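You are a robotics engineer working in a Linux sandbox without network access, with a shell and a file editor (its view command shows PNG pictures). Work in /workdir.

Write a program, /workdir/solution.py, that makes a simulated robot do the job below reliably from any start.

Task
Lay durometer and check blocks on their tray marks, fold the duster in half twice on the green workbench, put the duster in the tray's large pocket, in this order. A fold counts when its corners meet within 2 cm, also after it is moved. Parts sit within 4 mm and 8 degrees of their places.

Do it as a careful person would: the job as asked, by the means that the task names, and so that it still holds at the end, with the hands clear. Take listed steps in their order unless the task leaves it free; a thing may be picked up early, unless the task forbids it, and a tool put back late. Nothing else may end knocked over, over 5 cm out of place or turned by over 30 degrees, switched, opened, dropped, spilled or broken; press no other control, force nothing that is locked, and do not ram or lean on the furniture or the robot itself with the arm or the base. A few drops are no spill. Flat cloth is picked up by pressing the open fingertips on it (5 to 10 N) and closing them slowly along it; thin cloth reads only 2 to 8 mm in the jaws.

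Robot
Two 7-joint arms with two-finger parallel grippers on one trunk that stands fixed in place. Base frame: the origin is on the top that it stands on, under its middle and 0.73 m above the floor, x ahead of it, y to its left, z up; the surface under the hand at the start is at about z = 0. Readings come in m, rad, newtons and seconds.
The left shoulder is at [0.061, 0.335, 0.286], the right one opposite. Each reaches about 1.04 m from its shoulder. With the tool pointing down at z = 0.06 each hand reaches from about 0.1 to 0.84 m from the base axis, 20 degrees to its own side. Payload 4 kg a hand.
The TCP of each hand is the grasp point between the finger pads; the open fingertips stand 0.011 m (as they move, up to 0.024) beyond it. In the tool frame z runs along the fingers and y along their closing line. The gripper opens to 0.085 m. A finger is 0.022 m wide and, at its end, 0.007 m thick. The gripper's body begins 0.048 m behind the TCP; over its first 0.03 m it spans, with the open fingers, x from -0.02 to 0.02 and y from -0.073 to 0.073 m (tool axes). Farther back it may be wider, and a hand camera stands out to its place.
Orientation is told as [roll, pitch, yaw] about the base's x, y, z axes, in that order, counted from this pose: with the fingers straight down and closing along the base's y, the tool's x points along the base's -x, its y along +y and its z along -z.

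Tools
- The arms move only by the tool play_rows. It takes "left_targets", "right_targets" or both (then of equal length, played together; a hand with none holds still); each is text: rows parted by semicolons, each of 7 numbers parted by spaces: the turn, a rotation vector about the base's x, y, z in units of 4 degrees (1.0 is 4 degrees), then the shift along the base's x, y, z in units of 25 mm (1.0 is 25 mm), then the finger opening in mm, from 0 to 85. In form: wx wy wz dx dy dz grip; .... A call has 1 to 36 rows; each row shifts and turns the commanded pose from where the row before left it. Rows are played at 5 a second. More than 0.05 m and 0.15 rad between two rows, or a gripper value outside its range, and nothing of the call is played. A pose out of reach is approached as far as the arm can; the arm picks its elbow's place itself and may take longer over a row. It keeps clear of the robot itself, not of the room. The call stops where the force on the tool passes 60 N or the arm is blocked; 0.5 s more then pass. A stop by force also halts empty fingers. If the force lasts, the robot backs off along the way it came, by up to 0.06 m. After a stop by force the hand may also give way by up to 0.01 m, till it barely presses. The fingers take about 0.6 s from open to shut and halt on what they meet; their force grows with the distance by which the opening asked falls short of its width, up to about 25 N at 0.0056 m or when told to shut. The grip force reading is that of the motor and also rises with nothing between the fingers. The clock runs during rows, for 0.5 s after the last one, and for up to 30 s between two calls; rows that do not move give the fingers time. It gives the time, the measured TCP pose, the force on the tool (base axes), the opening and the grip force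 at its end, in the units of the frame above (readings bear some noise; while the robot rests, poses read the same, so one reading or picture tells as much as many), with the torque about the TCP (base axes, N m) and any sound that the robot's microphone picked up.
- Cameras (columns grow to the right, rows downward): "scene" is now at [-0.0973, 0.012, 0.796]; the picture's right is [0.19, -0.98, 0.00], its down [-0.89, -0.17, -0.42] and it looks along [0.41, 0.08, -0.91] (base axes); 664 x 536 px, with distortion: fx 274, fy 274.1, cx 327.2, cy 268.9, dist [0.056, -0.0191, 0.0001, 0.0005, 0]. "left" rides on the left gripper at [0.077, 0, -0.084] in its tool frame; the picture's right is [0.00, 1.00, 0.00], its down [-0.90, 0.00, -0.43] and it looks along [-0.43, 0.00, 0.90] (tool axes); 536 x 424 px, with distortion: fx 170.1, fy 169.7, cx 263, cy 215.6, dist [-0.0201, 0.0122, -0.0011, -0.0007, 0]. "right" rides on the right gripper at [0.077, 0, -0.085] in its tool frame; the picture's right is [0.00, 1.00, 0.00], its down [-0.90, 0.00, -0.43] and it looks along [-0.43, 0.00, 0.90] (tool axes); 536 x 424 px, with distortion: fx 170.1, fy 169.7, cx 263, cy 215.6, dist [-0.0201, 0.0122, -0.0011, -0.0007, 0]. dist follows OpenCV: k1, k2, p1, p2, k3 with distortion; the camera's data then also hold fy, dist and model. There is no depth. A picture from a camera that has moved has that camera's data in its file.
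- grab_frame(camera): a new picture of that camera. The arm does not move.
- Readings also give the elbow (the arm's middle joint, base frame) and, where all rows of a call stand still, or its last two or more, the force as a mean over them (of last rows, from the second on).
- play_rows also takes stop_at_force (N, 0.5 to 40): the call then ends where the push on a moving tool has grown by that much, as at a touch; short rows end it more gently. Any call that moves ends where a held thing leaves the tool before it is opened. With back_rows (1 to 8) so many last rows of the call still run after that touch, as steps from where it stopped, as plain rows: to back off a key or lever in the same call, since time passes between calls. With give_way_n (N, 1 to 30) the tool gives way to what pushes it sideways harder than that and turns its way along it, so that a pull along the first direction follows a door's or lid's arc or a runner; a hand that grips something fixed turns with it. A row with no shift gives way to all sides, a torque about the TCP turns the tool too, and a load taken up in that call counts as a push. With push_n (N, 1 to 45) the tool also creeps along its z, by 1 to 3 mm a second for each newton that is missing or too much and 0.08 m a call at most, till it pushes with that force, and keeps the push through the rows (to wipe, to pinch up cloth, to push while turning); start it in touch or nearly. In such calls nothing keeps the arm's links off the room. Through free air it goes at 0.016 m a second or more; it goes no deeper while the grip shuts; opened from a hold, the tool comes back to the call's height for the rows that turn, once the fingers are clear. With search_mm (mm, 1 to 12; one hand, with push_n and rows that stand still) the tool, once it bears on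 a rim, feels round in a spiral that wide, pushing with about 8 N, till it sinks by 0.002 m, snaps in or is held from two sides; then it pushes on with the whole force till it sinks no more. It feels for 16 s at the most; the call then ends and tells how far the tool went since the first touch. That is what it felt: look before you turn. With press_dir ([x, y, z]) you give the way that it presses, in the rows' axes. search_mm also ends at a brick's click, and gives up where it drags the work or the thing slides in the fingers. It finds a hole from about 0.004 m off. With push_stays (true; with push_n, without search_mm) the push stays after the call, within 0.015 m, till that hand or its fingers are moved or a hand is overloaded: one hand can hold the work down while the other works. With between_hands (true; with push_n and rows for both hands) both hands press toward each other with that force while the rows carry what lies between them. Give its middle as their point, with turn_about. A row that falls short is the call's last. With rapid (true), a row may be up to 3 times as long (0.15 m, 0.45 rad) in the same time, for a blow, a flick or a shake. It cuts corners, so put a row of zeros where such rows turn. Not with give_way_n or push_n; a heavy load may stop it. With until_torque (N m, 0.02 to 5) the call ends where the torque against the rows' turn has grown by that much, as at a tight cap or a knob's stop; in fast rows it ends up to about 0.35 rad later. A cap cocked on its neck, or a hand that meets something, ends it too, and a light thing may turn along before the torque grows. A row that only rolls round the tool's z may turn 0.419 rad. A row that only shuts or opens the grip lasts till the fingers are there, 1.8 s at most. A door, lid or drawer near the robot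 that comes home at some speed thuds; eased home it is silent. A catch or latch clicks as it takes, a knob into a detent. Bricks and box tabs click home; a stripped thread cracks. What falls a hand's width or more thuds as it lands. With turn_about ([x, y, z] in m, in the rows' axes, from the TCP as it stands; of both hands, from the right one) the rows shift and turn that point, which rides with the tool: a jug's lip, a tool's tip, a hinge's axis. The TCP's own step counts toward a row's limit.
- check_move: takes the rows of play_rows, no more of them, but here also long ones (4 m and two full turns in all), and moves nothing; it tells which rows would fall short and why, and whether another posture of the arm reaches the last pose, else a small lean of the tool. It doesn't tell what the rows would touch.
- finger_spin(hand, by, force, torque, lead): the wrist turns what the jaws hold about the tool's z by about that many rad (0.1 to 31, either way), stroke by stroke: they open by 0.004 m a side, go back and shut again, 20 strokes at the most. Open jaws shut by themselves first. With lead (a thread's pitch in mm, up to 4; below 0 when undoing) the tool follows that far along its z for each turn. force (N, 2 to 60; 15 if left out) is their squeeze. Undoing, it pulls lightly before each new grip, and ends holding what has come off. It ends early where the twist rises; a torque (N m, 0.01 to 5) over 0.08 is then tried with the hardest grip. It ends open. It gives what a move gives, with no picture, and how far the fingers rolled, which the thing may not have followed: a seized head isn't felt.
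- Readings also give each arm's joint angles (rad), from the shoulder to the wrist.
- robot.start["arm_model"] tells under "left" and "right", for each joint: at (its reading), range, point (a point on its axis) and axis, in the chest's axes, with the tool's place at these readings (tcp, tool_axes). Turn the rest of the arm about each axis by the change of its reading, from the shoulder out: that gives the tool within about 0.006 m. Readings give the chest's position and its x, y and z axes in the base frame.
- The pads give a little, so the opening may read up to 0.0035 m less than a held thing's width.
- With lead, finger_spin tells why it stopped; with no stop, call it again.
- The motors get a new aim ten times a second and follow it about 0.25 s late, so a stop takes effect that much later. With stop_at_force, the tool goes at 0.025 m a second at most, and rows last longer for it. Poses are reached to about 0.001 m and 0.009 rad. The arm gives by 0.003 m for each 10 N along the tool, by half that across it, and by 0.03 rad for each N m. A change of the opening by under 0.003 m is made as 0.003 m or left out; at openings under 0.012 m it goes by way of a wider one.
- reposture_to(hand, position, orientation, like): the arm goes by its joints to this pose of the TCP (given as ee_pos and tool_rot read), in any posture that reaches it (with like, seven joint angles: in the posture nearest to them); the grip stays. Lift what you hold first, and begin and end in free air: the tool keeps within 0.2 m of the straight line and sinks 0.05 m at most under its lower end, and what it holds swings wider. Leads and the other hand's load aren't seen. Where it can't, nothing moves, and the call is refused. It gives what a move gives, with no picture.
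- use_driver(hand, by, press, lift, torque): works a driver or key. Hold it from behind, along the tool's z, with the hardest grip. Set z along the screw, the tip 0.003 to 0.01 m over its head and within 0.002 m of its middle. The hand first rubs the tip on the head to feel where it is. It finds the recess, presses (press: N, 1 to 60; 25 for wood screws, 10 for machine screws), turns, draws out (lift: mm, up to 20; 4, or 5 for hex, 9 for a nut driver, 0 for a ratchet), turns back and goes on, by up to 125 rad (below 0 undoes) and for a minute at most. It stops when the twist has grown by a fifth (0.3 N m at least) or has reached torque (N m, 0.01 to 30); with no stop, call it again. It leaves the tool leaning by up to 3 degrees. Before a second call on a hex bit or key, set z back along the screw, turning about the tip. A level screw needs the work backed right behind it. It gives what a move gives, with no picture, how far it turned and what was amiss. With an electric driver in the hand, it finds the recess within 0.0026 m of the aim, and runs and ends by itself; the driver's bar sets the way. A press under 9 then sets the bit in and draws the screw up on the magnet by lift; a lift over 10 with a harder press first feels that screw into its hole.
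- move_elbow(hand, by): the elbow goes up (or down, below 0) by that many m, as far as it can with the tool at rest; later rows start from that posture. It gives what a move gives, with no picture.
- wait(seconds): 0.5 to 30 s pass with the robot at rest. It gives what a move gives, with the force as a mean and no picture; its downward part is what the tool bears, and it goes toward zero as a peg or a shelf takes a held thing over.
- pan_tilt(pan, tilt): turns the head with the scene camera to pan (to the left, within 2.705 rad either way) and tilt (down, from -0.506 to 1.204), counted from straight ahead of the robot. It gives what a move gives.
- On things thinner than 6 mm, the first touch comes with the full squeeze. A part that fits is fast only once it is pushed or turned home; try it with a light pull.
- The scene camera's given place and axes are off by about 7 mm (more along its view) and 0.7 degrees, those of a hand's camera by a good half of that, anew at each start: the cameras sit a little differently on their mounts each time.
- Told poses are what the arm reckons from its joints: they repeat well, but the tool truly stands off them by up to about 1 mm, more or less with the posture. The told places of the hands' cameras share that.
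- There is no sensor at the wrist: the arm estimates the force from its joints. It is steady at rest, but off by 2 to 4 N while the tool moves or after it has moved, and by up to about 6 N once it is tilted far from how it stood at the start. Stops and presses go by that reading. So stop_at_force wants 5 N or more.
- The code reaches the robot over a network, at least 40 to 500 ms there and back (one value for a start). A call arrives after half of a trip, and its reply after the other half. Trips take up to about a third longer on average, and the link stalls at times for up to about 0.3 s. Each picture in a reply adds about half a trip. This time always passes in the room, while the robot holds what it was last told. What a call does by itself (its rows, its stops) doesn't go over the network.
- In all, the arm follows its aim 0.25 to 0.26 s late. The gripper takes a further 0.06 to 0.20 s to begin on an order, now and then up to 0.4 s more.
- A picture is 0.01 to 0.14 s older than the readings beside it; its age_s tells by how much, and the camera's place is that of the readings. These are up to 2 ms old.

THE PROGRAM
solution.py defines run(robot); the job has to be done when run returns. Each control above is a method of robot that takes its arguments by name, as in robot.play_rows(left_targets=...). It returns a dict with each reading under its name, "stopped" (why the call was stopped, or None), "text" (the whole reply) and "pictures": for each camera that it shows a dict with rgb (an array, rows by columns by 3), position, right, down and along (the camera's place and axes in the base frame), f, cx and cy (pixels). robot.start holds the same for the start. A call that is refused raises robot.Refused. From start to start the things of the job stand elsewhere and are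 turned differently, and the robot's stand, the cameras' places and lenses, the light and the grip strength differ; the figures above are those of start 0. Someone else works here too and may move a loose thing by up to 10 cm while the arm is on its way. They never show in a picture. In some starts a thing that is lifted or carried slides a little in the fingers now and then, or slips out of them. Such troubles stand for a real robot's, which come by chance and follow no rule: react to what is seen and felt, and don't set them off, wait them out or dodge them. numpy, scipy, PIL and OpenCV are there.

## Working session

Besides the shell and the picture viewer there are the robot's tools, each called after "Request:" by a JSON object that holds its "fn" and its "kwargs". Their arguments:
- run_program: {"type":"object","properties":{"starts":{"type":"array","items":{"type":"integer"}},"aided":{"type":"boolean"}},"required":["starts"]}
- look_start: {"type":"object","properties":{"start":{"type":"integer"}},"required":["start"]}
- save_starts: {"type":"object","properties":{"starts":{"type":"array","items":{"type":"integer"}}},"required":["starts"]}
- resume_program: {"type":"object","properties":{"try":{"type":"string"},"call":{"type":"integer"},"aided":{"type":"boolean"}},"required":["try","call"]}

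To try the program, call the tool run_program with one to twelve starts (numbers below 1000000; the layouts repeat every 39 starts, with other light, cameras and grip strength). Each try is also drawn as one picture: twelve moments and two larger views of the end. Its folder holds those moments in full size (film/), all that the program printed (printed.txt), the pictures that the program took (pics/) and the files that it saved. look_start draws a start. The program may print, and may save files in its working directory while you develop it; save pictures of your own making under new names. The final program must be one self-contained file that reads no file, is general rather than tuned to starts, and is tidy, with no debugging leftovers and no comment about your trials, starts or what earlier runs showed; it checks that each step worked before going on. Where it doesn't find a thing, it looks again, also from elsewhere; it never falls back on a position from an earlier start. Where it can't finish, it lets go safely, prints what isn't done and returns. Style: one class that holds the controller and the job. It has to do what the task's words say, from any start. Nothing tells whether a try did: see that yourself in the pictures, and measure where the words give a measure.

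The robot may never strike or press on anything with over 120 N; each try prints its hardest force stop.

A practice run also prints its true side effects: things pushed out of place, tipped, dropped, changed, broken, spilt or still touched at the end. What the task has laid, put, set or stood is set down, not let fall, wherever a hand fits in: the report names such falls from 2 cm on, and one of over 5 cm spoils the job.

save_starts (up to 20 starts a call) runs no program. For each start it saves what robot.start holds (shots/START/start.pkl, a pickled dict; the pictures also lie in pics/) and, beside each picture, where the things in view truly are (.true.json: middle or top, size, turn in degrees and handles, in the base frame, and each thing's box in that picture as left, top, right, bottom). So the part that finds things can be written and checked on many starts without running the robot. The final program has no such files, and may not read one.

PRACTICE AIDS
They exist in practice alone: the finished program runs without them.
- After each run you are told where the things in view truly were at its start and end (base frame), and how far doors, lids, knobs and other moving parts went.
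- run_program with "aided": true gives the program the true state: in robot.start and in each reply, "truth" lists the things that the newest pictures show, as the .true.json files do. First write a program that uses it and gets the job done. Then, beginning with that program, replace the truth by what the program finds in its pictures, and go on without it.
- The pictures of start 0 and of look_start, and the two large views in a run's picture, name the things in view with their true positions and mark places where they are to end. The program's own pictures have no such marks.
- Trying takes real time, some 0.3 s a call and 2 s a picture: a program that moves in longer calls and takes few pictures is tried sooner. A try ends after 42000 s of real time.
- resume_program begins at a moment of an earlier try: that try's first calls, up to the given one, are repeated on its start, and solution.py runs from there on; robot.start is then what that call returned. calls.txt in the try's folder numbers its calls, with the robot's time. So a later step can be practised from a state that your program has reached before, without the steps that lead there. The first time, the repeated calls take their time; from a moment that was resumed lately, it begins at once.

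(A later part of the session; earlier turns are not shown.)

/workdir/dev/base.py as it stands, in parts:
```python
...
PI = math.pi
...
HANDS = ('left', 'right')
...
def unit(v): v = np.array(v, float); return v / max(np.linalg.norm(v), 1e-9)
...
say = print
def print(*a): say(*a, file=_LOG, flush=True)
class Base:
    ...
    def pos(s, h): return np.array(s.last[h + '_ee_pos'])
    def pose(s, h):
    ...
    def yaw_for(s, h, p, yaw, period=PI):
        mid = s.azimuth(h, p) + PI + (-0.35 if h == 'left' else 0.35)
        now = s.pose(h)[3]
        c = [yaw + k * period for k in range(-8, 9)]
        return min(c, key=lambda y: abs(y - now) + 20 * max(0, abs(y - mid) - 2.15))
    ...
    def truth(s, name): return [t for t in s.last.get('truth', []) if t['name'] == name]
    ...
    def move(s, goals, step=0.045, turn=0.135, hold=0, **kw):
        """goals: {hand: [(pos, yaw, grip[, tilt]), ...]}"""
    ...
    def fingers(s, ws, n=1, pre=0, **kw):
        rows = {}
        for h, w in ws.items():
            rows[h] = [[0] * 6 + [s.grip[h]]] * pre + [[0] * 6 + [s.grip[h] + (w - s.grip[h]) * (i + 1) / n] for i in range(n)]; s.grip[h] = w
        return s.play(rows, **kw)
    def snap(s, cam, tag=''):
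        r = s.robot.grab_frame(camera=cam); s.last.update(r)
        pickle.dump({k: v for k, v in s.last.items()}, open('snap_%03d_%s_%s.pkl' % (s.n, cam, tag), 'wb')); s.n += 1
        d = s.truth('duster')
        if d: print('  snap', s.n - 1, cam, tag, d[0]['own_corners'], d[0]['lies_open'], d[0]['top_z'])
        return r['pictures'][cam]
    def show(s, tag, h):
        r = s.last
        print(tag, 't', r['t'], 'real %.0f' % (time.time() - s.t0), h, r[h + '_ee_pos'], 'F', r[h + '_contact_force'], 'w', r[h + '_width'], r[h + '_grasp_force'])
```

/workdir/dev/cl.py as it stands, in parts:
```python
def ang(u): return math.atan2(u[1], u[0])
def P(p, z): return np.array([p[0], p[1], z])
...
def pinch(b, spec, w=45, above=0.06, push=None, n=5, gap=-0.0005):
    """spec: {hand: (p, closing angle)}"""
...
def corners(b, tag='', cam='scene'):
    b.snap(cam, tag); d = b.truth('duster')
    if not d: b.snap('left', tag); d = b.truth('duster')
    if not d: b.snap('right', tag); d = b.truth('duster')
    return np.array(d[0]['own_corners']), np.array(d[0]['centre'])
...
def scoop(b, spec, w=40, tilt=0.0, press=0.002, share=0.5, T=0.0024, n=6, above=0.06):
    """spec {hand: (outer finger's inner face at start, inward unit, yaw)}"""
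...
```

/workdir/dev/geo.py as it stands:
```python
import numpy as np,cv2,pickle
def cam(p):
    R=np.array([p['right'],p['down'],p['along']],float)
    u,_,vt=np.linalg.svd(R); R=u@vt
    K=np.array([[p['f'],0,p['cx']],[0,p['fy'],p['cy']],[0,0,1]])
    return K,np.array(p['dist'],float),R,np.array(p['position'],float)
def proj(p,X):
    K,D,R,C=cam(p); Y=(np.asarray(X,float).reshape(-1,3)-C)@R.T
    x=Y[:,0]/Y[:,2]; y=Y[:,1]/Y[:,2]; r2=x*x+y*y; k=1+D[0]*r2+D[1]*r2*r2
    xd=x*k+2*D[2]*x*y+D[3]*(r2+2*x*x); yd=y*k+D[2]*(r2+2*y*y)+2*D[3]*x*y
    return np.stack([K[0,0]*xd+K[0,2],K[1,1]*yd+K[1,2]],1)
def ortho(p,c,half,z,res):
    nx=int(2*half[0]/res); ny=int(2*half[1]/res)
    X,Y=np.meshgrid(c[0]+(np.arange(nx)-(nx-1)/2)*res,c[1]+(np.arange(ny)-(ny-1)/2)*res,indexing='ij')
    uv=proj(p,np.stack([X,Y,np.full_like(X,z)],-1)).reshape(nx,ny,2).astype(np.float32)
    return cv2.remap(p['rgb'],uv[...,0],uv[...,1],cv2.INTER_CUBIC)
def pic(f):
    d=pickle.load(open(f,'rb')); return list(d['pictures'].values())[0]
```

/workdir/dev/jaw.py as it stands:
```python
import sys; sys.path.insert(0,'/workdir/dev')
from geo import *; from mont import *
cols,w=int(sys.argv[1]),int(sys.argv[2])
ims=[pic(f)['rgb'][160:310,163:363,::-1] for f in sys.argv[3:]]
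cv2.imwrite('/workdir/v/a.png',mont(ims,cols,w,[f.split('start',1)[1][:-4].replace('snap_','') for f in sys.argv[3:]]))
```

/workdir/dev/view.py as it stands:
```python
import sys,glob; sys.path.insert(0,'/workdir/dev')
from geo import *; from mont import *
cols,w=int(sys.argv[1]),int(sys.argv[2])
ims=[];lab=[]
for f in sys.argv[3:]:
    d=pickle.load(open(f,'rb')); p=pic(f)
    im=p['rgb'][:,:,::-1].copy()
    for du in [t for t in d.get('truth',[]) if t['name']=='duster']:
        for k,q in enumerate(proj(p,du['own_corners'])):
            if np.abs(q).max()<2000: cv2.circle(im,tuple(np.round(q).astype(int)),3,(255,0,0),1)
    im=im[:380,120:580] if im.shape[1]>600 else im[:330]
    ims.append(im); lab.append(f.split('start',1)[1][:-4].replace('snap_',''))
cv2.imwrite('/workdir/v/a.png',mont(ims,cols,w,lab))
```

View /workdir/v/a.png

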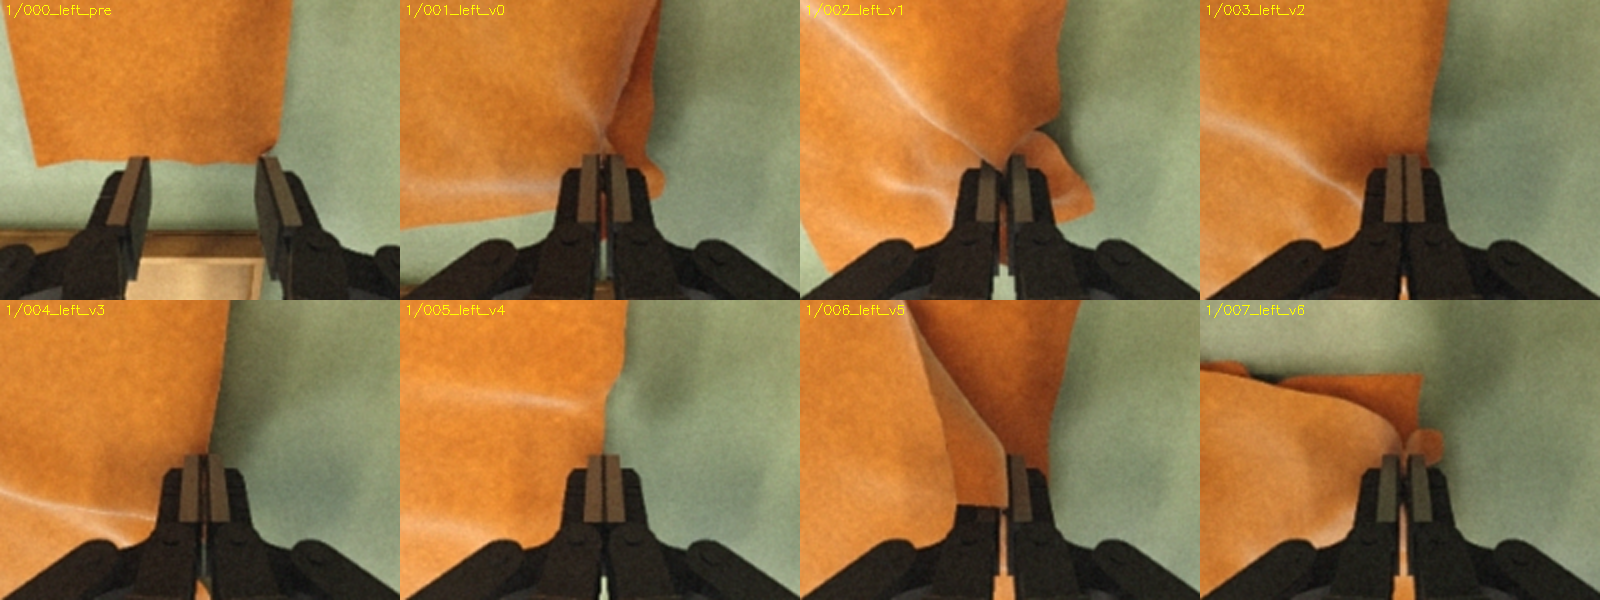

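```bash
cd /workdir; cat > dev/e9.py <<'E'
def run(robot):
    b = Base(robot); b.grip = {h: 30 for h in HANDS}
    b.move({'right': ([0.35, -0.4, 0.25], None, None), 'left': ([0.3, 0.1, 0.12], PI / 2, 40)})
    V = [(.003, 40, 6, 0), (.003, 28, 4, 0), (0, 40, 6, 7), (.0015, 40, 2, 0), (.003, 20, 2, 0), (.003, 55, 8, 0)]
    for k, (pr, w, n, push) in enumerate(V):
        C, m = corners(b, 'pre', 'left') if k == 0 else (C, m)
        e = unit((C[3] - C[2])[:2]); u = np.array([-e[1], e[0]])
        p = C[2][:2] + e * (0.04 + 0.05 * k) + u * 0.02
        print(k, V[k])
        y = b.yaw_for('left', p, ang(u) - PI / 2)
        if push:
            c = p + u * w / 2000
            b.move({'left': [(P(c, 0.06), y, w), (P(c, 0.027), y, w)]}); b.fingers({'left': 0}, n, pre=2, push_n=push); b.show('push', 'left')
        else: scoop(b, {'left': (p, u, y)}, w, 0, pr, 0.5, n=n, above=0.03)
        q = b.pos('left')
        b.move({'left': (q + [0, 0, 0.04], None, None)}); b.show('  up', 'left'); b.snap('left', 'v%d' % k)
        b.move({'left': [(q + [0, 0, 0.004], None, None), (None, None, 40), (q + [0, 0, 0.06], None, 40)]})
        C, m = corners(b, 'rel', 'left')
E
cat dev/base.py dev/cl.py dev/e9.py > solution.py
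```

```text
(no output)
```

Request:
{"fn": "resume_program", "kwargs": {"try": "011_start1", "call": 22, "aided": true}}

```text
start 1: the program ran to its end; ended at 102 s after 43 calls; force stops 0; side effects: none; picture: runs/013_start1/film.png
truly, at the start (base frame, m): dial durometer middle [0.224, -0.268, 0.012], turned -125.0 degrees; check block middle [0.483, -0.281, 0.01], turned 13.0 degrees; check block middle [0.556, -0.268, 0.01], turned -35.0 degrees; check block middle [0.372, -0.202, 0.01], turned 148.0 degrees; duster middle [0.405, -0.043, 0.018], its own corners [[0.502, -0.046, 0.021], [0.406, 0.041, 0.001], [0.3, 0.073, 0.001], [0.411, -0.181, 0.001]], 36% lying open; green workbench top [0.27, 0.083, 0.0], turned 90.0 degrees; tray's large pocket top [0.367, 0.345, 0.008], turned 90.0 degrees; wooden kit tray middle [0.41, 0.345, 0.015], turned 90.0 degrees
truly, at the end (base frame, m): dial durometer middle [0.224, -0.268, 0.012], turned -125.0 degrees; check block middle [0.483, -0.281, 0.01], turned 13.0 degrees; check block middle [0.556, -0.268, 0.01], turned -35.0 degrees; check block middle [0.372, -0.202, 0.01], turned 148.0 degrees; duster middle [0.297, 0.001, 0.003], its own corners [[0.236, -0.14, 0.002], [0.241, 0.153, 0.017], [0.236, 0.171, 0.001], [0.219, -0.153, 0.001]], 47% lying open; green workbench top [0.27, 0.083, 0.0], turned 90.0 degrees; tray's large pocket top [0.367, 0.345, 0.008], turned 90.0 degrees
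```

```bash
cd /workdir/runs; cut -c1-130 013_start1/log.txt | grep -v -e snap -e short -e down;  python3 ../dev/jaw.py 4 400 013_start1/snap*_{v?,rel}.pkl
```

```text
0 (0.003, 40, 6, 0)
  scoop t 59.7 real 43 left [0.2959, 0.1156, 0.0256] F [-3.2, -2.7, 12.2] w 0.0019 29.4
  up t 60.5 real 51 left [0.2956, 0.117, 0.0607] F [-0.1, -2.9, -2.3] w 0.0019 29.7
1 (0.003, 28, 4, 0)
  scoop t 67.2 real 95 left [0.2692, 0.0522, 0.0255] F [-4.5, -0.9, 10.2] w 0.0 24.8
stopped stopped in row 1 (left hand): the held thing left the tool; the commanded pose is now the measured one
  up t 68.1 real 100 left [0.2695, 0.0539, 0.0599] F [-2.5, -1.2, -3.4] w 0.0 24.1
2 (0, 40, 6, 7)
push t 73.8 real 135 left [0.28, 0.0096, 0.0258] F [-4.2, -3.2, 7.6] w 0.0019 29.6
  up t 74.5 real 141 left [0.2804, 0.0107, 0.0629] F [-2.8, -1.5, -3.2] w 0.0019 30.1
3 (0.0015, 40, 2, 0)
  scoop t 84.4 real 209 left [0.2739, -0.032, 0.0259] F [-1.8, -2.3, 4.4] w 0.0019 6.0
  up t 85.2 real 215 left [0.2742, -0.0306, 0.0637] F [-2.9, -2.2, -3.0] w 0.0019 5.9
4 (0.003, 20, 2, 0)
  scoop t 91.1 real 250 left [0.2466, -0.0761, 0.0256] F [-3.2, -1.7, 7.7] w 0.0 24.8
  up t 91.8 real 255 left [0.2471, -0.0744, 0.0605] F [-2.0, -1.5, -4.3] w 0.0 24.2
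5 (0.003, 55, 8, 0)
  scoop t 99.3 real 298 left [0.2631, -0.1276, 0.0259] F [-2.7, -2.0, 7.7] w 0.0028 29.7
  up t 100.0 real 305 left [0.2618, -0.1257, 0.0601] F [-1.0, -2.5, -2.3] w 0.0028 29.4
```

View /workdir/v/a.png

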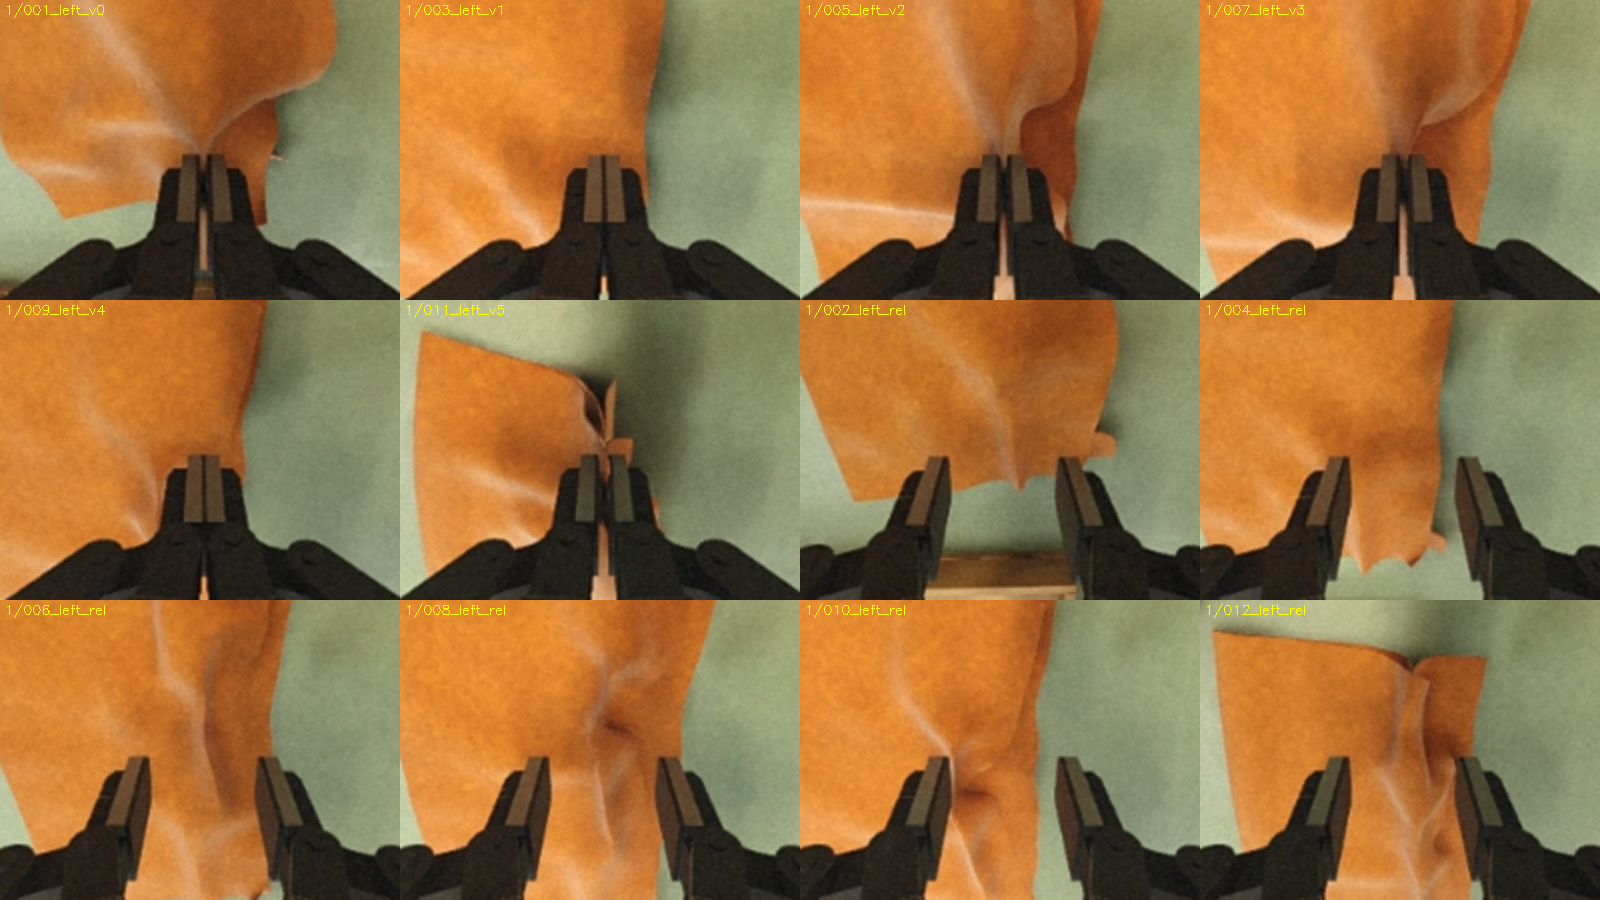

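```bash
cd /workdir; cat > dev/e10.py <<'E'
def TC(b, cam='left'):
    r = b.robot.grab_frame(camera=cam); return np.array([t for t in r['truth'] if t['name'] == 'duster'][0]['own_corners'])
def run(robot):
    b = Base(robot); b.grip = {h: 30 for h in HANDS}
    V = VARS
    idx = {'left': [1, 2], 'right': [0, 3]}; U = {'left': unit([1, -1]), 'right': unit([1, 1])}
    for k, (ti, pr, sh, w, off) in enumerate(V):
        C = TC(b); spec = {}
        for h in HANDS:
            u = U[h]; c = C[idx[h], :2]; m = c.mean(0); p = m + u * (((c - m) @ u).min() - off)
            spec[h] = (p, u, b.yaw_for(h, p, ang(u) - PI / 2))
        scoop(b, spec, w, math.radians(ti), pr, sh, above=0.03, n=4)
        q = {h: b.pos(h) for h in HANDS}
        b.move({h: (q[h] + [*(0.01 * U[h]), 0.04], None, None) for h in HANDS}); b.snap('left', 'v%d' % k); b.snap('right', 'v%d' % k)
        D = np.array(b.truth('duster')[0]['own_corners'])
        for h in HANDS: say(V[k], h, 'gap', ((C[idx[h][0]] - C[idx[h][1]]) * 1000).round(), 'w', b.last[h + '_width'], 'held', ((D[idx[h]] - b.pos(h) + [0, 0, 0.025]) * 1000).round().tolist())
        b.move({h: [(q[h] + [*(-0.008 * U[h]), 0.004], None, None), (None, None, 40), (q[h] + [0, 0, 0.06], None, 40)] for h in HANDS})
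E
(cat dev/base.py dev/cl.py dev/e10.py; echo "VARS=[(3,.002,.5,40,.004),(0,.002,.5,40,.004),(3,.002,.5,55,.004),(0,.002,.5,60,.025)]") > solution.py
```

```text
(no output)
```

Request:
{"fn": "resume_program", "kwargs": {"try": "011_start1", "call": 22, "aided": true}}

```text
start 1: the program ran to its end; ended at 93 s after 32 calls; force stops 0; side effects: none; picture: runs/014_start1/film.png
truly, at the start (base frame, m): dial durometer middle [0.224, -0.268, 0.012], turned -125.0 degrees; check block middle [0.483, -0.281, 0.01], turned 13.0 degrees; check block middle [0.556, -0.268, 0.01], turned -35.0 degrees; check block middle [0.372, -0.202, 0.01], turned 148.0 degrees; duster middle [0.405, -0.043, 0.018], its own corners [[0.502, -0.046, 0.021], [0.406, 0.041, 0.001], [0.3, 0.073, 0.001], [0.411, -0.181, 0.001]], 36% lying open; green workbench top [0.27, 0.083, 0.0], turned 90.0 degrees; tray's large pocket top [0.367, 0.345, 0.008], turned 90.0 degrees; wooden kit tray middle [0.41, 0.345, 0.015], turned 90.0 degrees
truly, at the end (base frame, m): dial durometer middle [0.224, -0.268, 0.012], turned -125.0 degrees; check block middle [0.556, -0.268, 0.01], turned -35.0 degrees; check block middle [0.372, -0.202, 0.01], turned 148.0 degrees; duster middle [0.289, -0.022, 0.002], its own corners [[0.219, -0.181, 0.013], [0.215, 0.133, 0.01], [0.218, 0.14, 0.004], [0.218, -0.186, 0.001]], 49% lying open; green workbench top [0.27, 0.083, 0.0], turned 90.0 degrees; tray's large pocket top [0.367, 0.345, 0.008], turned 90.0 degrees; wooden kit tray middle [0.41, 0.345, 0.015], turned 90.0 degrees; stapler arm middle [-0.19, -0.229, 0.051], turned to -0.0 degrees (shut 0.0, open 9.0); stapler middle [-0.19, -0.23, 0.026], turned 100.0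 degrees
truly, parts that move: stapler arm turns from 0 (shut) to 9 (open) degrees: -0 at the start, -0 to -0 on the way, -0 at the end
(3, 0.002, 0.5, 40, 0.004) left gap [  4. -15.  14.] w 0.0015 held [[-10.0, -9.0, 20.0], [-3.0, -2.0, 1.0]]
(3, 0.002, 0.5, 40, 0.004) right gap [10.  4.  9.] w 0.0028 held [[4.0, -4.0, 24.0], [-1.0, 1.0, 1.0]]
(0, 0.002, 0.5, 40, 0.004) left gap [-4. -6.  8.] w 0.0025 held [[-5.0, -6.0, 30.0], [1.0, 2.0, 17.0]]
(0, 0.002, 0.5, 40, 0.004) right gap [ 7.  0. 24.] w 0.0028 held [[11.0, -9.0, 33.0], [-2.0, 1.0, 2.0]]
(3, 0.002, 0.5, 55, 0.004) left gap [-8. -8.  5.] w 0.0 held [[-30.0, 21.0, -21.0], [-23.0, 29.0, -25.0]]
(3, 0.002, 0.5, 55, 0.004) right gap [-1. -4. 29.] w 0.0015 held [[-2.0, 2.0, 7.0], [-24.0, -22.0, -38.0]]
(0, 0.002, 0.5, 60, 0.025) left gap [-8. -8.  6.] w 0.0 held [[-18.0, 10.0, -21.0], [-12.0, 18.0, -27.0]]
(0, 0.002, 0.5, 60, 0.025) right gap [ 1.  5. 12.] w 0.0 held [[-13.0, -7.0, -39.0], [-14.0, -12.0, -51.0]]
```

```bash
cd /workdir/runs; cut -c1-130 014_start1/log.txt | grep -e scoop -e down;  python3 ../dev/jaw.py 4 400 014_start1/snap*_v?.pkl
```

```text
  down  t 54.8 real 13 left [0.2643, 0.1449, 0.0238] F [-5.4, -4.3, 5.9] w 0.04 0.7
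  down  t 54.8 real 13 right [0.2554, -0.1629, 0.0228] F [2.0, -0.7, 9.1] w 0.0415 2.6
  scoop t 61.1 real 91 left [0.2666, 0.1419, 0.0253] F [-4.4, -6.5, 5.3] w 0.0031 5.6
  scoop t 61.1 real 91 right [0.2574, -0.1595, 0.0253] F [1.4, 2.3, 8.0] w 0.0037 5.9
  down  t 67.2 real 145 left [0.249, 0.1263, 0.0239] F [-4.4, -1.6, 3.2] w 0.04 0.1
  down  t 67.2 real 145 right [0.2509, -0.1686, 0.0239] F [1.4, 0.1, 3.0] w 0.04 0.7
  scoop t 73.8 real 226 left [0.2504, 0.1211, 0.0258] F [-2.8, -8.1, 4.8] w 0.0031 10.9
  scoop t 73.8 real 226 right [0.2526, -0.1656, 0.0256] F [1.2, 6.2, 5.5] w 0.004 8.2
  down  t 81.4 real 271 left [0.2391, 0.113, 0.0211] F [-3.2, -0.7, 6.2] w 0.0561 1.7
  down  t 81.4 real 271 right [0.2403, -0.1672, 0.0281] F [1.1, 0.3, 0.0] w 0.0549 0.1
  scoop t 82.7 real 282 left [0.2352, 0.1171, 0.023] F [-5.5, 3.4, 17.9] w 0.0431 6.2
  scoop t 82.7 real 282 right [0.2409, -0.1672, 0.0246] F [0.5, -0.3, -1.3] w 0.0415 0.0
  down  t 87.9 real 317 left [0.2233, 0.1291, 0.0203] F [-2.4, -2.3, 2.8] w 0.0601 0.7
  down  t 87.9 real 317 right [0.2246, -0.1806, 0.0405] F [0.0, -1.3, -0.8] w 0.0605 0.0
  scoop t 89.1 real 331 left [0.2233, 0.1282, 0.0227] F [0.1, -2.6, 6.0] w 0.0459 2.4
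  scoop t 89.1 real 331 right [0.2245, -0.1805, 0.0376] F [1.2, -0.2, -0.1] w 0.0456 0.0
```

View /workdir/v/a.png

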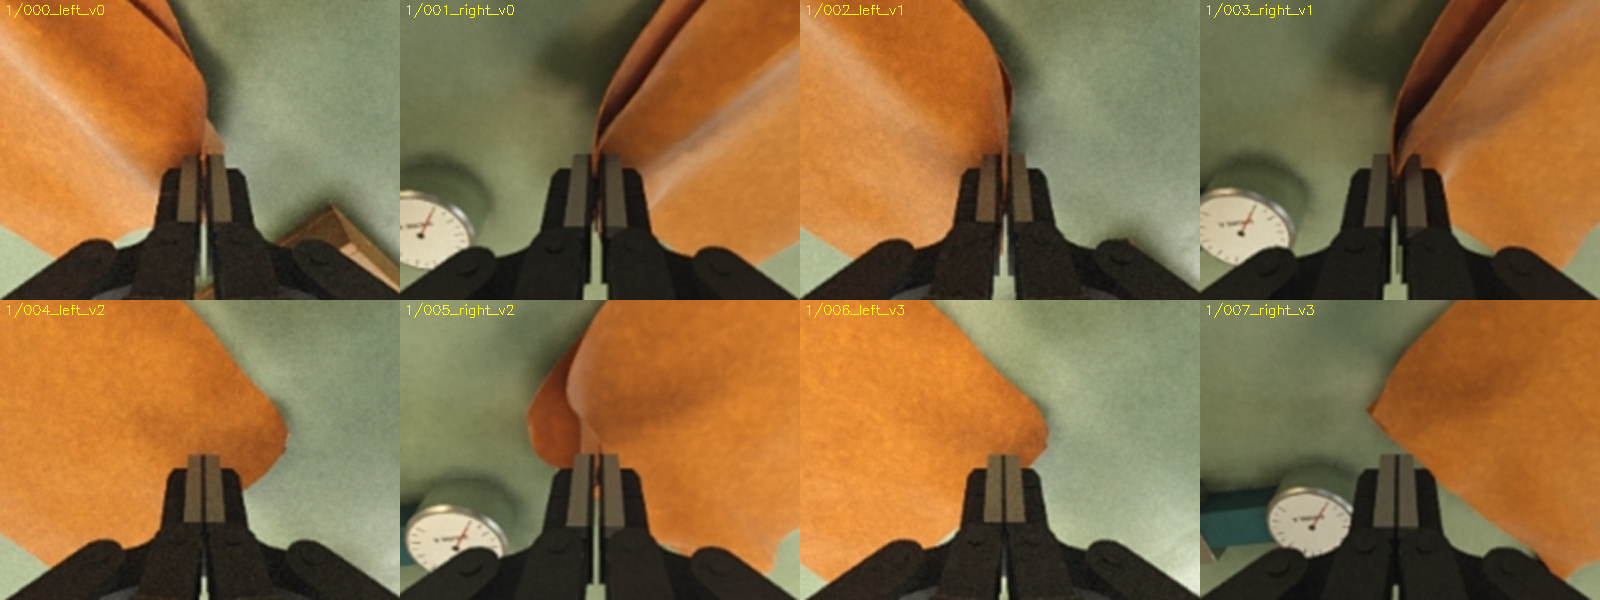

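```bash
cd /workdir; cat >> dev/cl.py <<'E'
def tri(a, c, h, z0=0.027, z1=0.03, n=12):
    return [P(np.array(a)[:2] + (np.array(c)[:2] - np.array(a)[:2]) * t, z0 + (z1 - z0) * t + h * (0.6 * math.sin(PI * t) + 0.4 * (1 - abs(2 * t - 1)))) for t in np.linspace(0, 1, n + 1)[1:]]
def TC(b, cam='left', tag=None):
    if tag: b.snap(cam, tag); r = b.last
    else: r = b.robot.grab_frame(camera=cam)
    C = np.array([t for t in r['truth'] if t['name'] == 'duster'][0]['own_corners'])
    if tag: say(tag, ' '.join('(%d %d %d)' % tuple((c * 1000).round()) for c in C))
    return C
E
cat > dev/e11.py <<'E'
def run(robot):
    b = Base(robot); b.grip = {h: 0 for h in HANDS}
    C = TC(b)
    s = {'left': -1, 'right': 1}; U = {'left': unit([1, -1]), 'right': unit([1, 1])}
    goal = {'left': C[2][:2] + [0.008, -0.018], 'right': C[3][:2] + [0.008, 0.018]}
    y0 = {h: b.pose(h)[3] for h in HANDS}
    b.move({h: [(p, y0[h] + s[h] * PI / 2 * min(1, (i + 1) / 11), None) for i, p in enumerate(tri(b.pos(h), goal[h], 0.14))] for h in HANDS}, turn=0.148)
    TC(b, 'left', 'over')
    q = {h: b.pos(h) for h in HANDS}
    b.move({h: [(q[h] + [0, 0, 0.002], None, 50), (None, None, 50), (None, None, 50), (None, None, 50)] for h in HANDS}); TC(b, 'left', 'open'); b.snap('right', 'open')
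    z = {'left': 0.0205 + 0.007, 'right': 0.0205 + 0.005}
    b.move({h: [(P(q[h], z[h]), None, None), (P(q[h][:2] - 0.05 * U[h], z[h]), None, None)] for h in HANDS}, step=0.015); TC(b, 'left', 'swept'); b.snap('right', 'swept')
    b.move({h: [(b.pos(h) + [0, 0, 0.04], None, None), (q[h] + [0, 0, 0.04], None, 0)] for h in HANDS}); C = TC(b, 'left', 'up'); b.snap('right', 'up')
    c = {'left': C[1][:2] + 0.004 * U['left'], 'right': C[0][:2] + 0.004 * U['right']}
    b.move({h: [(P(c[h], 0.045), None, 0), (P(c[h], 0.0245), None, 0), (None, None, 0), (None, None, 0), (None, None, 0), (P(c[h], 0.06), None, 0)] for h in HANDS}); TC(b, 'left', 'pat'); b.snap('right', 'pat')
E
cat dev/base.py dev/cl.py dev/e11.py > solution.py
```

```text
(no output)
```

Request:
{"fn": "resume_program", "kwargs": {"try": "008_start1", "call": 18, "aided": true}}

```text
start 1: the program ran to its end; ended at 57 s after 15 calls; force stops 0; side effects: none; picture: runs/015_start1/film.png
truly, at the start (base frame, m): dial durometer middle [0.224, -0.268, 0.012], turned -125.0 degrees; check block middle [0.483, -0.281, 0.01], turned 13.0 degrees; check block middle [0.556, -0.268, 0.01], turned -35.0 degrees; check block middle [0.372, -0.202, 0.01], turned 148.0 degrees; duster middle [0.405, -0.043, 0.018], its own corners [[0.502, -0.046, 0.021], [0.406, 0.041, 0.001], [0.3, 0.073, 0.001], [0.411, -0.181, 0.001]], 36% lying open; green workbench top [0.27, 0.083, 0.0], turned 90.0 degrees; tray's large pocket top [0.367, 0.345, 0.008], turned 90.0 degrees; wooden kit tray middle [0.41, 0.345, 0.015], turned 90.0 degrees
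truly, at the end (base frame, m): dial durometer middle [0.224, -0.268, 0.012], turned -125.0 degrees; check block middle [0.483, -0.281, 0.01], turned 13.0 degrees; check block middle [0.556, -0.268, 0.01], turned -35.0 degrees; duster middle [0.317, -0.02, 0.002], its own corners [[0.23, -0.181, 0.012], [0.248, 0.146, 0.011], [0.256, 0.152, 0.001], [0.227, -0.18, 0.001]], 50% lying open; green workbench top [0.27, 0.083, 0.0], turned 90.0 degrees; tray's large pocket top [0.367, 0.345, 0.008], turned 90.0 degrees; wooden kit tray middle [0.41, 0.345, 0.015], turned 90.0 degrees; stapler arm middle [-0.19, -0.229, 0.051], turned to -0.0 degrees (shut 0.0, open 9.0); stapler middle [-0.19, -0.23, 0.026], turned 100.0 degrees
truly, parts that move: stapler arm turns from 0 (shut) to 9 (open) degrees: -0 at the start, -0 to -0 on the way, -0 at the end
over (269 -148 4) (270 148 5) (259 162 1) (244 -164 1)
open (300 -143 10) (264 150 14) (262 164 1) (244 -163 1)
swept (256 -184 2) (249 145 12) (257 153 1) (226 -181 1)
up (233 -181 17) (250 145 13) (257 153 1) (227 -180 1)
pat (230 -181 12) (248 146 11) (256 152 1) (227 -180 1)
```

```bash
cd /workdir/runs; python3 ../dev/jaw.py 5 320 015_start1/snap*left*.pkl 015_start1/snap*right*.pkl
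```

```text
(no output)
```

View /workdir/v/a.png

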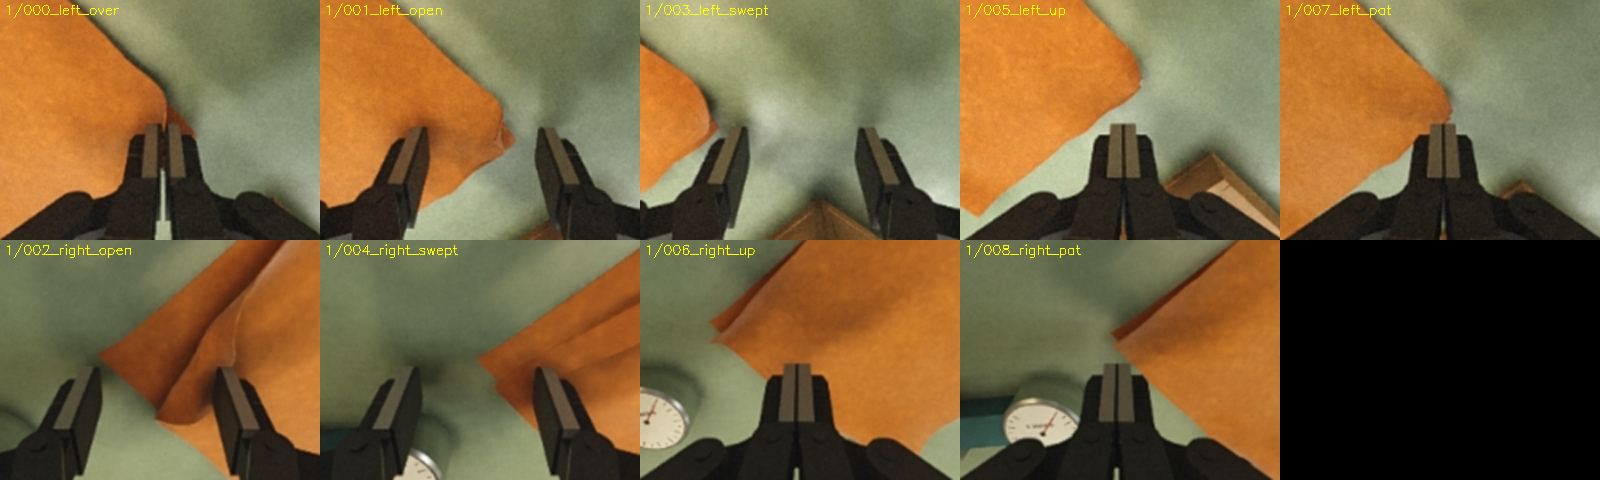

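```bash
cd /workdir/runs; grep snap 008_start1/log.txt | cut -c1-150
```

```text
  snap 0 scene begin [[0.454, -0.166, 0.001], [0.459, 0.161, 0.001], [0.256, 0.149, 0.001], [0.218, -0.152, 0.005]] 0.61 0.041
  snap 1 scene up [[0.152, -0.145, 0.365], [0.149, 0.167, 0.364], [0.153, 0.16, 0.064], [0.143, -0.166, 0.072]] 0.11 0.376
  snap 2 scene down [[0.571, -0.144, 0.007], [0.569, 0.167, 0.006], [0.262, 0.164, 0.001], [0.263, -0.165, 0.001]] 0.96 0.018
  snap 3 left laid [[0.563, -0.157, 0.001], [0.588, 0.16, 0.001], [0.265, 0.165, 0.001], [0.261, -0.165, 0.001]] 0.96 0.015
  snap 4 right edge [[0.56, -0.177, 0.03], [0.596, 0.137, 0.001], [0.275, 0.154, 0.001], [0.274, -0.178, 0.001]] 0.91 0.049
  snap 5 right after [[0.565, -0.179, 0.001], [0.598, 0.133, 0.001], [0.276, 0.149, 0.001], [0.279, -0.183, 0.001]] 0.92 0.022
  snap 6 right edge [[0.563, -0.201, 0.012], [0.607, 0.109, 0.001], [0.288, 0.133, 0.001], [0.289, -0.191, 0.001]] 0.88 0.045
  snap 7 right after [[0.582, -0.211, 0.001], [0.608, 0.103, 0.001], [0.291, 0.131, 0.001], [0.288, -0.194, 0.001]] 0.91 0.021
  snap 8 right edge [[0.565, -0.229, 0.02], [0.617, 0.084, 0.001], [0.297, 0.12, 0.001], [0.309, -0.207, 0.004]] 0.87 0.053
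  snap 9 right after [[0.579, -0.235, 0.001], [0.617, 0.083, 0.001], [0.298, 0.119, 0.001], [0.309, -0.207, 0.004]] 0.89 0.026
  snap 10 right edge [[0.577, -0.252, 0.001], [0.621, 0.06, 0.0], [0.303, 0.099, 0.001], [0.314, -0.205, 0.006]] 0.83 0.047
  snap 11 right after [[0.584, -0.254, 0.001], [0.621, 0.059, 0.0], [0.303, 0.094, 0.001], [0.314, -0.203, 0.006]] 0.86 0.028
  snap 12 right edge [[0.575, -0.251, 0.024], [0.618, 0.029, 0.001], [0.303, 0.068, 0.001], [0.311, -0.185, 0.002]] 0.73 0.052
  snap 13 right after [[0.574, -0.264, 0.026], [0.617, 0.021, 0.001], [0.301, 0.06, 0.001], [0.312, -0.18, 0.003]] 0.74 0.028
  snap 14 right edge [[0.574, -0.258, 0.022], [0.614, 0.004, 0.001], [0.304, 0.051, 0.001], [0.313, -0.18, 0.001]] 0.68 0.043
  snap 15 right after [[0.574, -0.253, 0.026], [0.612, -0.013, 0.001], [0.319, 0.038, 0.001], [0.321, -0.179, 0.001]] 0.66 0.03
```

```bash
cd /workdir; cat > dev/e12.py <<'E'
def go(b, paths, **kw): b.move({h: [(p, None, None) for p in ps] for h, ps in paths.items()}, **kw)
def letgo(b, hs, w=22, up=0.1):
    q = {h: b.pos(h) for h in hs}
    b.move({h: [(None, None, w), (q[h] + [0, 0, 0.003], None, w), (q[h] + [0, 0, 0.015], None, w), (q[h] + [0, 0, up], None, w)] for h in hs}, step=0.03)
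def shop(b, ends, d, L, idx, off, z1):
    hs = list(ends); d = np.array(d, float)
    def at(pts): return {h: [P(ends[h] + d * s, z + 0.024) for s, z in pts] for h in hs}
    q = {h: b.pos(h) for h in hs}
    go(b, {h: [P(q[h][:2] + d * 0.05, 0.12), P(q[h][:2] + d * 0.1, 0.3), P(ends[h] - d * 0.08, L + 0.06)] for h in hs}, step=0.035, hold=3)
    TC(b, 'scene', 'hang')
    go(b, at([(-0.05, L + 0.012), (0.01, L - 0.01), (0.21, L - 0.2)]), step=0.035)
    C = TC(b, 'left', 'half'); b.snap('right', 'half')
    goal = {h: C[idx[h], :2].mean(0) + off[h] for h in hs}
    go(b, {h: [P(goal[h] + d * s, z + 0.024) for s, z in [(0.17, 0.13), (0.13, 0.125), (0.02, z1 + 0.012), (0, z1)]] for h in hs}, step=0.03)
    TC(b, 'left', 'over')
    letgo(b, hs)
    C = TC(b, 'left', 'fold'); b.snap('right', 'fold')
    return C
def run(robot):
    b = Base(robot); b.grip = {h: 0 for h in HANDS}
    go(b, {h: [b.pos(h) + [0, 0, 0.006]] for h in HANDS}); letgo(b, HANDS)
    C = TC(b, 'left', 'flat')
    U = {'left': unit([-1, -1]), 'right': unit([-1, 1])}; I = {'left': 1, 'right': 0}
    scoop(b, {h: (C[I[h], :2] - 0.004 * U[h], U[h], b.yaw_for(h, C[I[h]], ang(U[h]) - PI / 2)) for h in HANDS}, 40, 0, 0.0015, 0.5, T=0.001, above=0.03, n=3)
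    TC(b, 'left', 'pinch')
    C = shop(b, {'left': np.array([0.55, 0.172]), 'right': np.array([0.55, -0.128])}, [-1, 0], 0.30, {'left': [2], 'right': [3]}, {'left': [-0.015, -0.015], 'right': [-0.015, 0.015]}, 0.012)
    u = unit([-1, -1]); c = C[[1, 2], :2]; m = c.mean(0); p = m + u * (((c - m) @ u).min() - 0.004)
    v = np.array([0, -1.0]); pn = np.array([C[2, 0] - 0.14, c[:, 1].max() + 0.004])
    b.move({'left': (P(pn + [-0.02, 0.05], 0.13), 0, 40), 'right': (P(p + [0, -0.05], 0.13), 0.75 * PI, 40)})
    scoop(b, {'right': (p, u, 0.75 * PI), 'left': (pn, v, 0)}, 40, 0, 0.002, 0.5, above=0.03, n=3)
    TC(b, 'left', 'pinch2')
    w = b.pos('right')[0] - b.pos('left')[0]
    C = shop(b, {'right': np.array([0.53, 0.15]), 'left': np.array([0.53 - w, 0.15])}, [0, -1], 0.31, {'left': [0, 3], 'right': [0, 3]}, {'left': [-0.015 - w, -0.015], 'right': [-0.015, -0.015]}, 0.014)
    m = C[:, :2].mean(0); p = m + [-0.08, -0.166]; v = np.array([0, 1.0])
    b.move({'right': ([0.4, -0.35, 0.25], None, None)}); b.move({'left': (P(p, 0.15), PI, 55)}); TC(b, 'left', 'before')
    scoop(b, {'left': (p, v, PI)}, 55, 0, 0.001, 0.5, T=0.004, above=0.03, n=3)
    q = b.pos('left'); T = np.array([0.367, 0.345])
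    go(b, {'left': [q + [0, 0.03, 0.06], q + [0, 0.1, 0.2], P(T + [0, 0.09], 0.22)]}, step=0.03, hold=3); TC(b, 'scene', 'carry')
    go(b, {'left': [P(T + [0, y], z + 0.032) for y, z in [(0.09, 0.15), (0.06, 0.125), (-0.05, 0.025), (-0.065, 0.012)]]}, step=0.03)
    letgo(b, ['left'], 30, 0.15); TC(b, 'left', 'end')
E
cat dev/base.py dev/cl.py dev/e12.py > solution.py
```

```text
(no output)
```

Request:
{"fn": "resume_program", "kwargs": {"try": "008_start1", "call": 18, "aided": true}}

```text
start 1: the program ran to its end; ended at 118 s after 43 calls; force stops 0; side effects: none; picture: runs/016_start1/film.png
truly, at the start (base frame, m): dial durometer middle [0.224, -0.268, 0.012], turned -125.0 degrees; check block middle [0.483, -0.281, 0.01], turned 13.0 degrees; check block middle [0.556, -0.268, 0.01], turned -35.0 degrees; check block middle [0.372, -0.202, 0.01], turned 148.0 degrees; duster middle [0.405, -0.043, 0.018], its own corners [[0.502, -0.046, 0.021], [0.406, 0.041, 0.001], [0.3, 0.073, 0.001], [0.411, -0.181, 0.001]], 36% lying open; green workbench top [0.27, 0.083, 0.0], turned 90.0 degrees; tray's large pocket top [0.367, 0.345, 0.008], turned 90.0 degrees; wooden kit tray middle [0.41, 0.345, 0.015], turned 90.0 degrees
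truly, at the end (base frame, m): dial durometer middle [0.224, -0.268, 0.012], turned -125.0 degrees; check block middle [0.483, -0.281, 0.01], turned 13.0 degrees; check block middle [0.556, -0.268, 0.01], turned -35.0 degrees; check block middle [0.372, -0.202, 0.01], turned 148.0 degrees; duster middle [0.413, 0.076, 0.007], its own corners [[0.519, 0.122, 0.022], [0.479, 0.138, 0.002], [0.43, 0.069, 0.002], [0.463, 0.181, 0.004]], 30% lying open; green workbench top [0.27, 0.083, 0.0], turned 90.0 degrees; tray's large pocket top [0.367, 0.345, 0.008], turned 90.0 degrees; wooden kit tray middle [0.41, 0.345, 0.015], turned 90.0 degrees
flat (571 -161 1) (592 157 1) (268 164 1) (261 -165 1)
pinch (551 -154 0) (581 143 1) (289 167 1) (272 -161 1)
hang (629 -132 326) (630 176 331) (593 172 36) (593 -156 48)
half (338 -133 91) (339 173 99) (544 174 7) (522 -152 1)
over (504 -141 3) (529 159 10) (541 171 7) (538 -153 1)
fold (515 -148 3) (538 165 2) (541 172 1) (538 -153 1)
pinch2 (520 -133 2) (530 159 2) (547 177 1) (558 -144 1)
hang (525 213 51) (538 236 346) (407 265 269) (484 208 19)
half (514 143 8) (536 142 302) (433 212 227) (477 192 1)
over (524 138 23) (483 152 13) (434 91 2) (472 200 5)
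fold (524 138 23) (487 157 2) (434 91 2) (472 201 4)
before (524 138 23) (487 157 2) (434 91 2) (472 201 4)
carry (519 122 22) (479 138 2) (430 69 2) (463 181 4)
end (519 122 22) (479 138 2) (430 69 2) (463 181 4)
```

```bash
cd /workdir/runs; grep -v -e snap -e down 016_start1/log.txt | cut -c1-140; python3 ../dev/view.py 5 340 016_start1/snap*.pkl
```

```text
  scoop t 58.9 real 107 left [0.5808, 0.1419, 0.0252] F [-3.5, -5.4, 5.5] w 0.0031 4.5
  scoop t 58.9 real 107 right [0.5588, -0.1455, 0.025] F [-0.3, 2.4, 2.2] w 0.004 3.7
  short left [-0.     0.004 -0.004 -0.006  0.004  0.009] goal [ 0.63   0.172  0.36   2.362 -0.011 -0.038] [0.185, 0.716, -0.236, 0.674, 0.15
  scoop t 80.4 real 211 right [0.5289, 0.1604, 0.0255] F [-1.0, -1.1, 1.8] w 0.0015 29.3
  scoop t 80.4 real 211 left [0.4031, 0.1551, 0.0256] F [-0.9, -3.0, 5.7] w 0.0037 29.6
  short right [ 0.     0.2    0.19   0.012  0.158 -0.169] goal [ 0.53  -0.06   0.134  2.343  0.    -0.   ] [0.731, 0.737, -0.152, 0.754, 0.1
  short left [ 0.002  0.226  0.199  0.013 -0.014  0.031] goal [ 0.404 -0.06   0.134 -0.009 -0.    -0.   ] [-0.447, 0.487, -1.351, 1.531, 0.4
  scoop t 108.2 real 356 left [0.3994, 0.0081, 0.027] F [-1.5, -1.7, -2.7] w 0.0 23.7
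```

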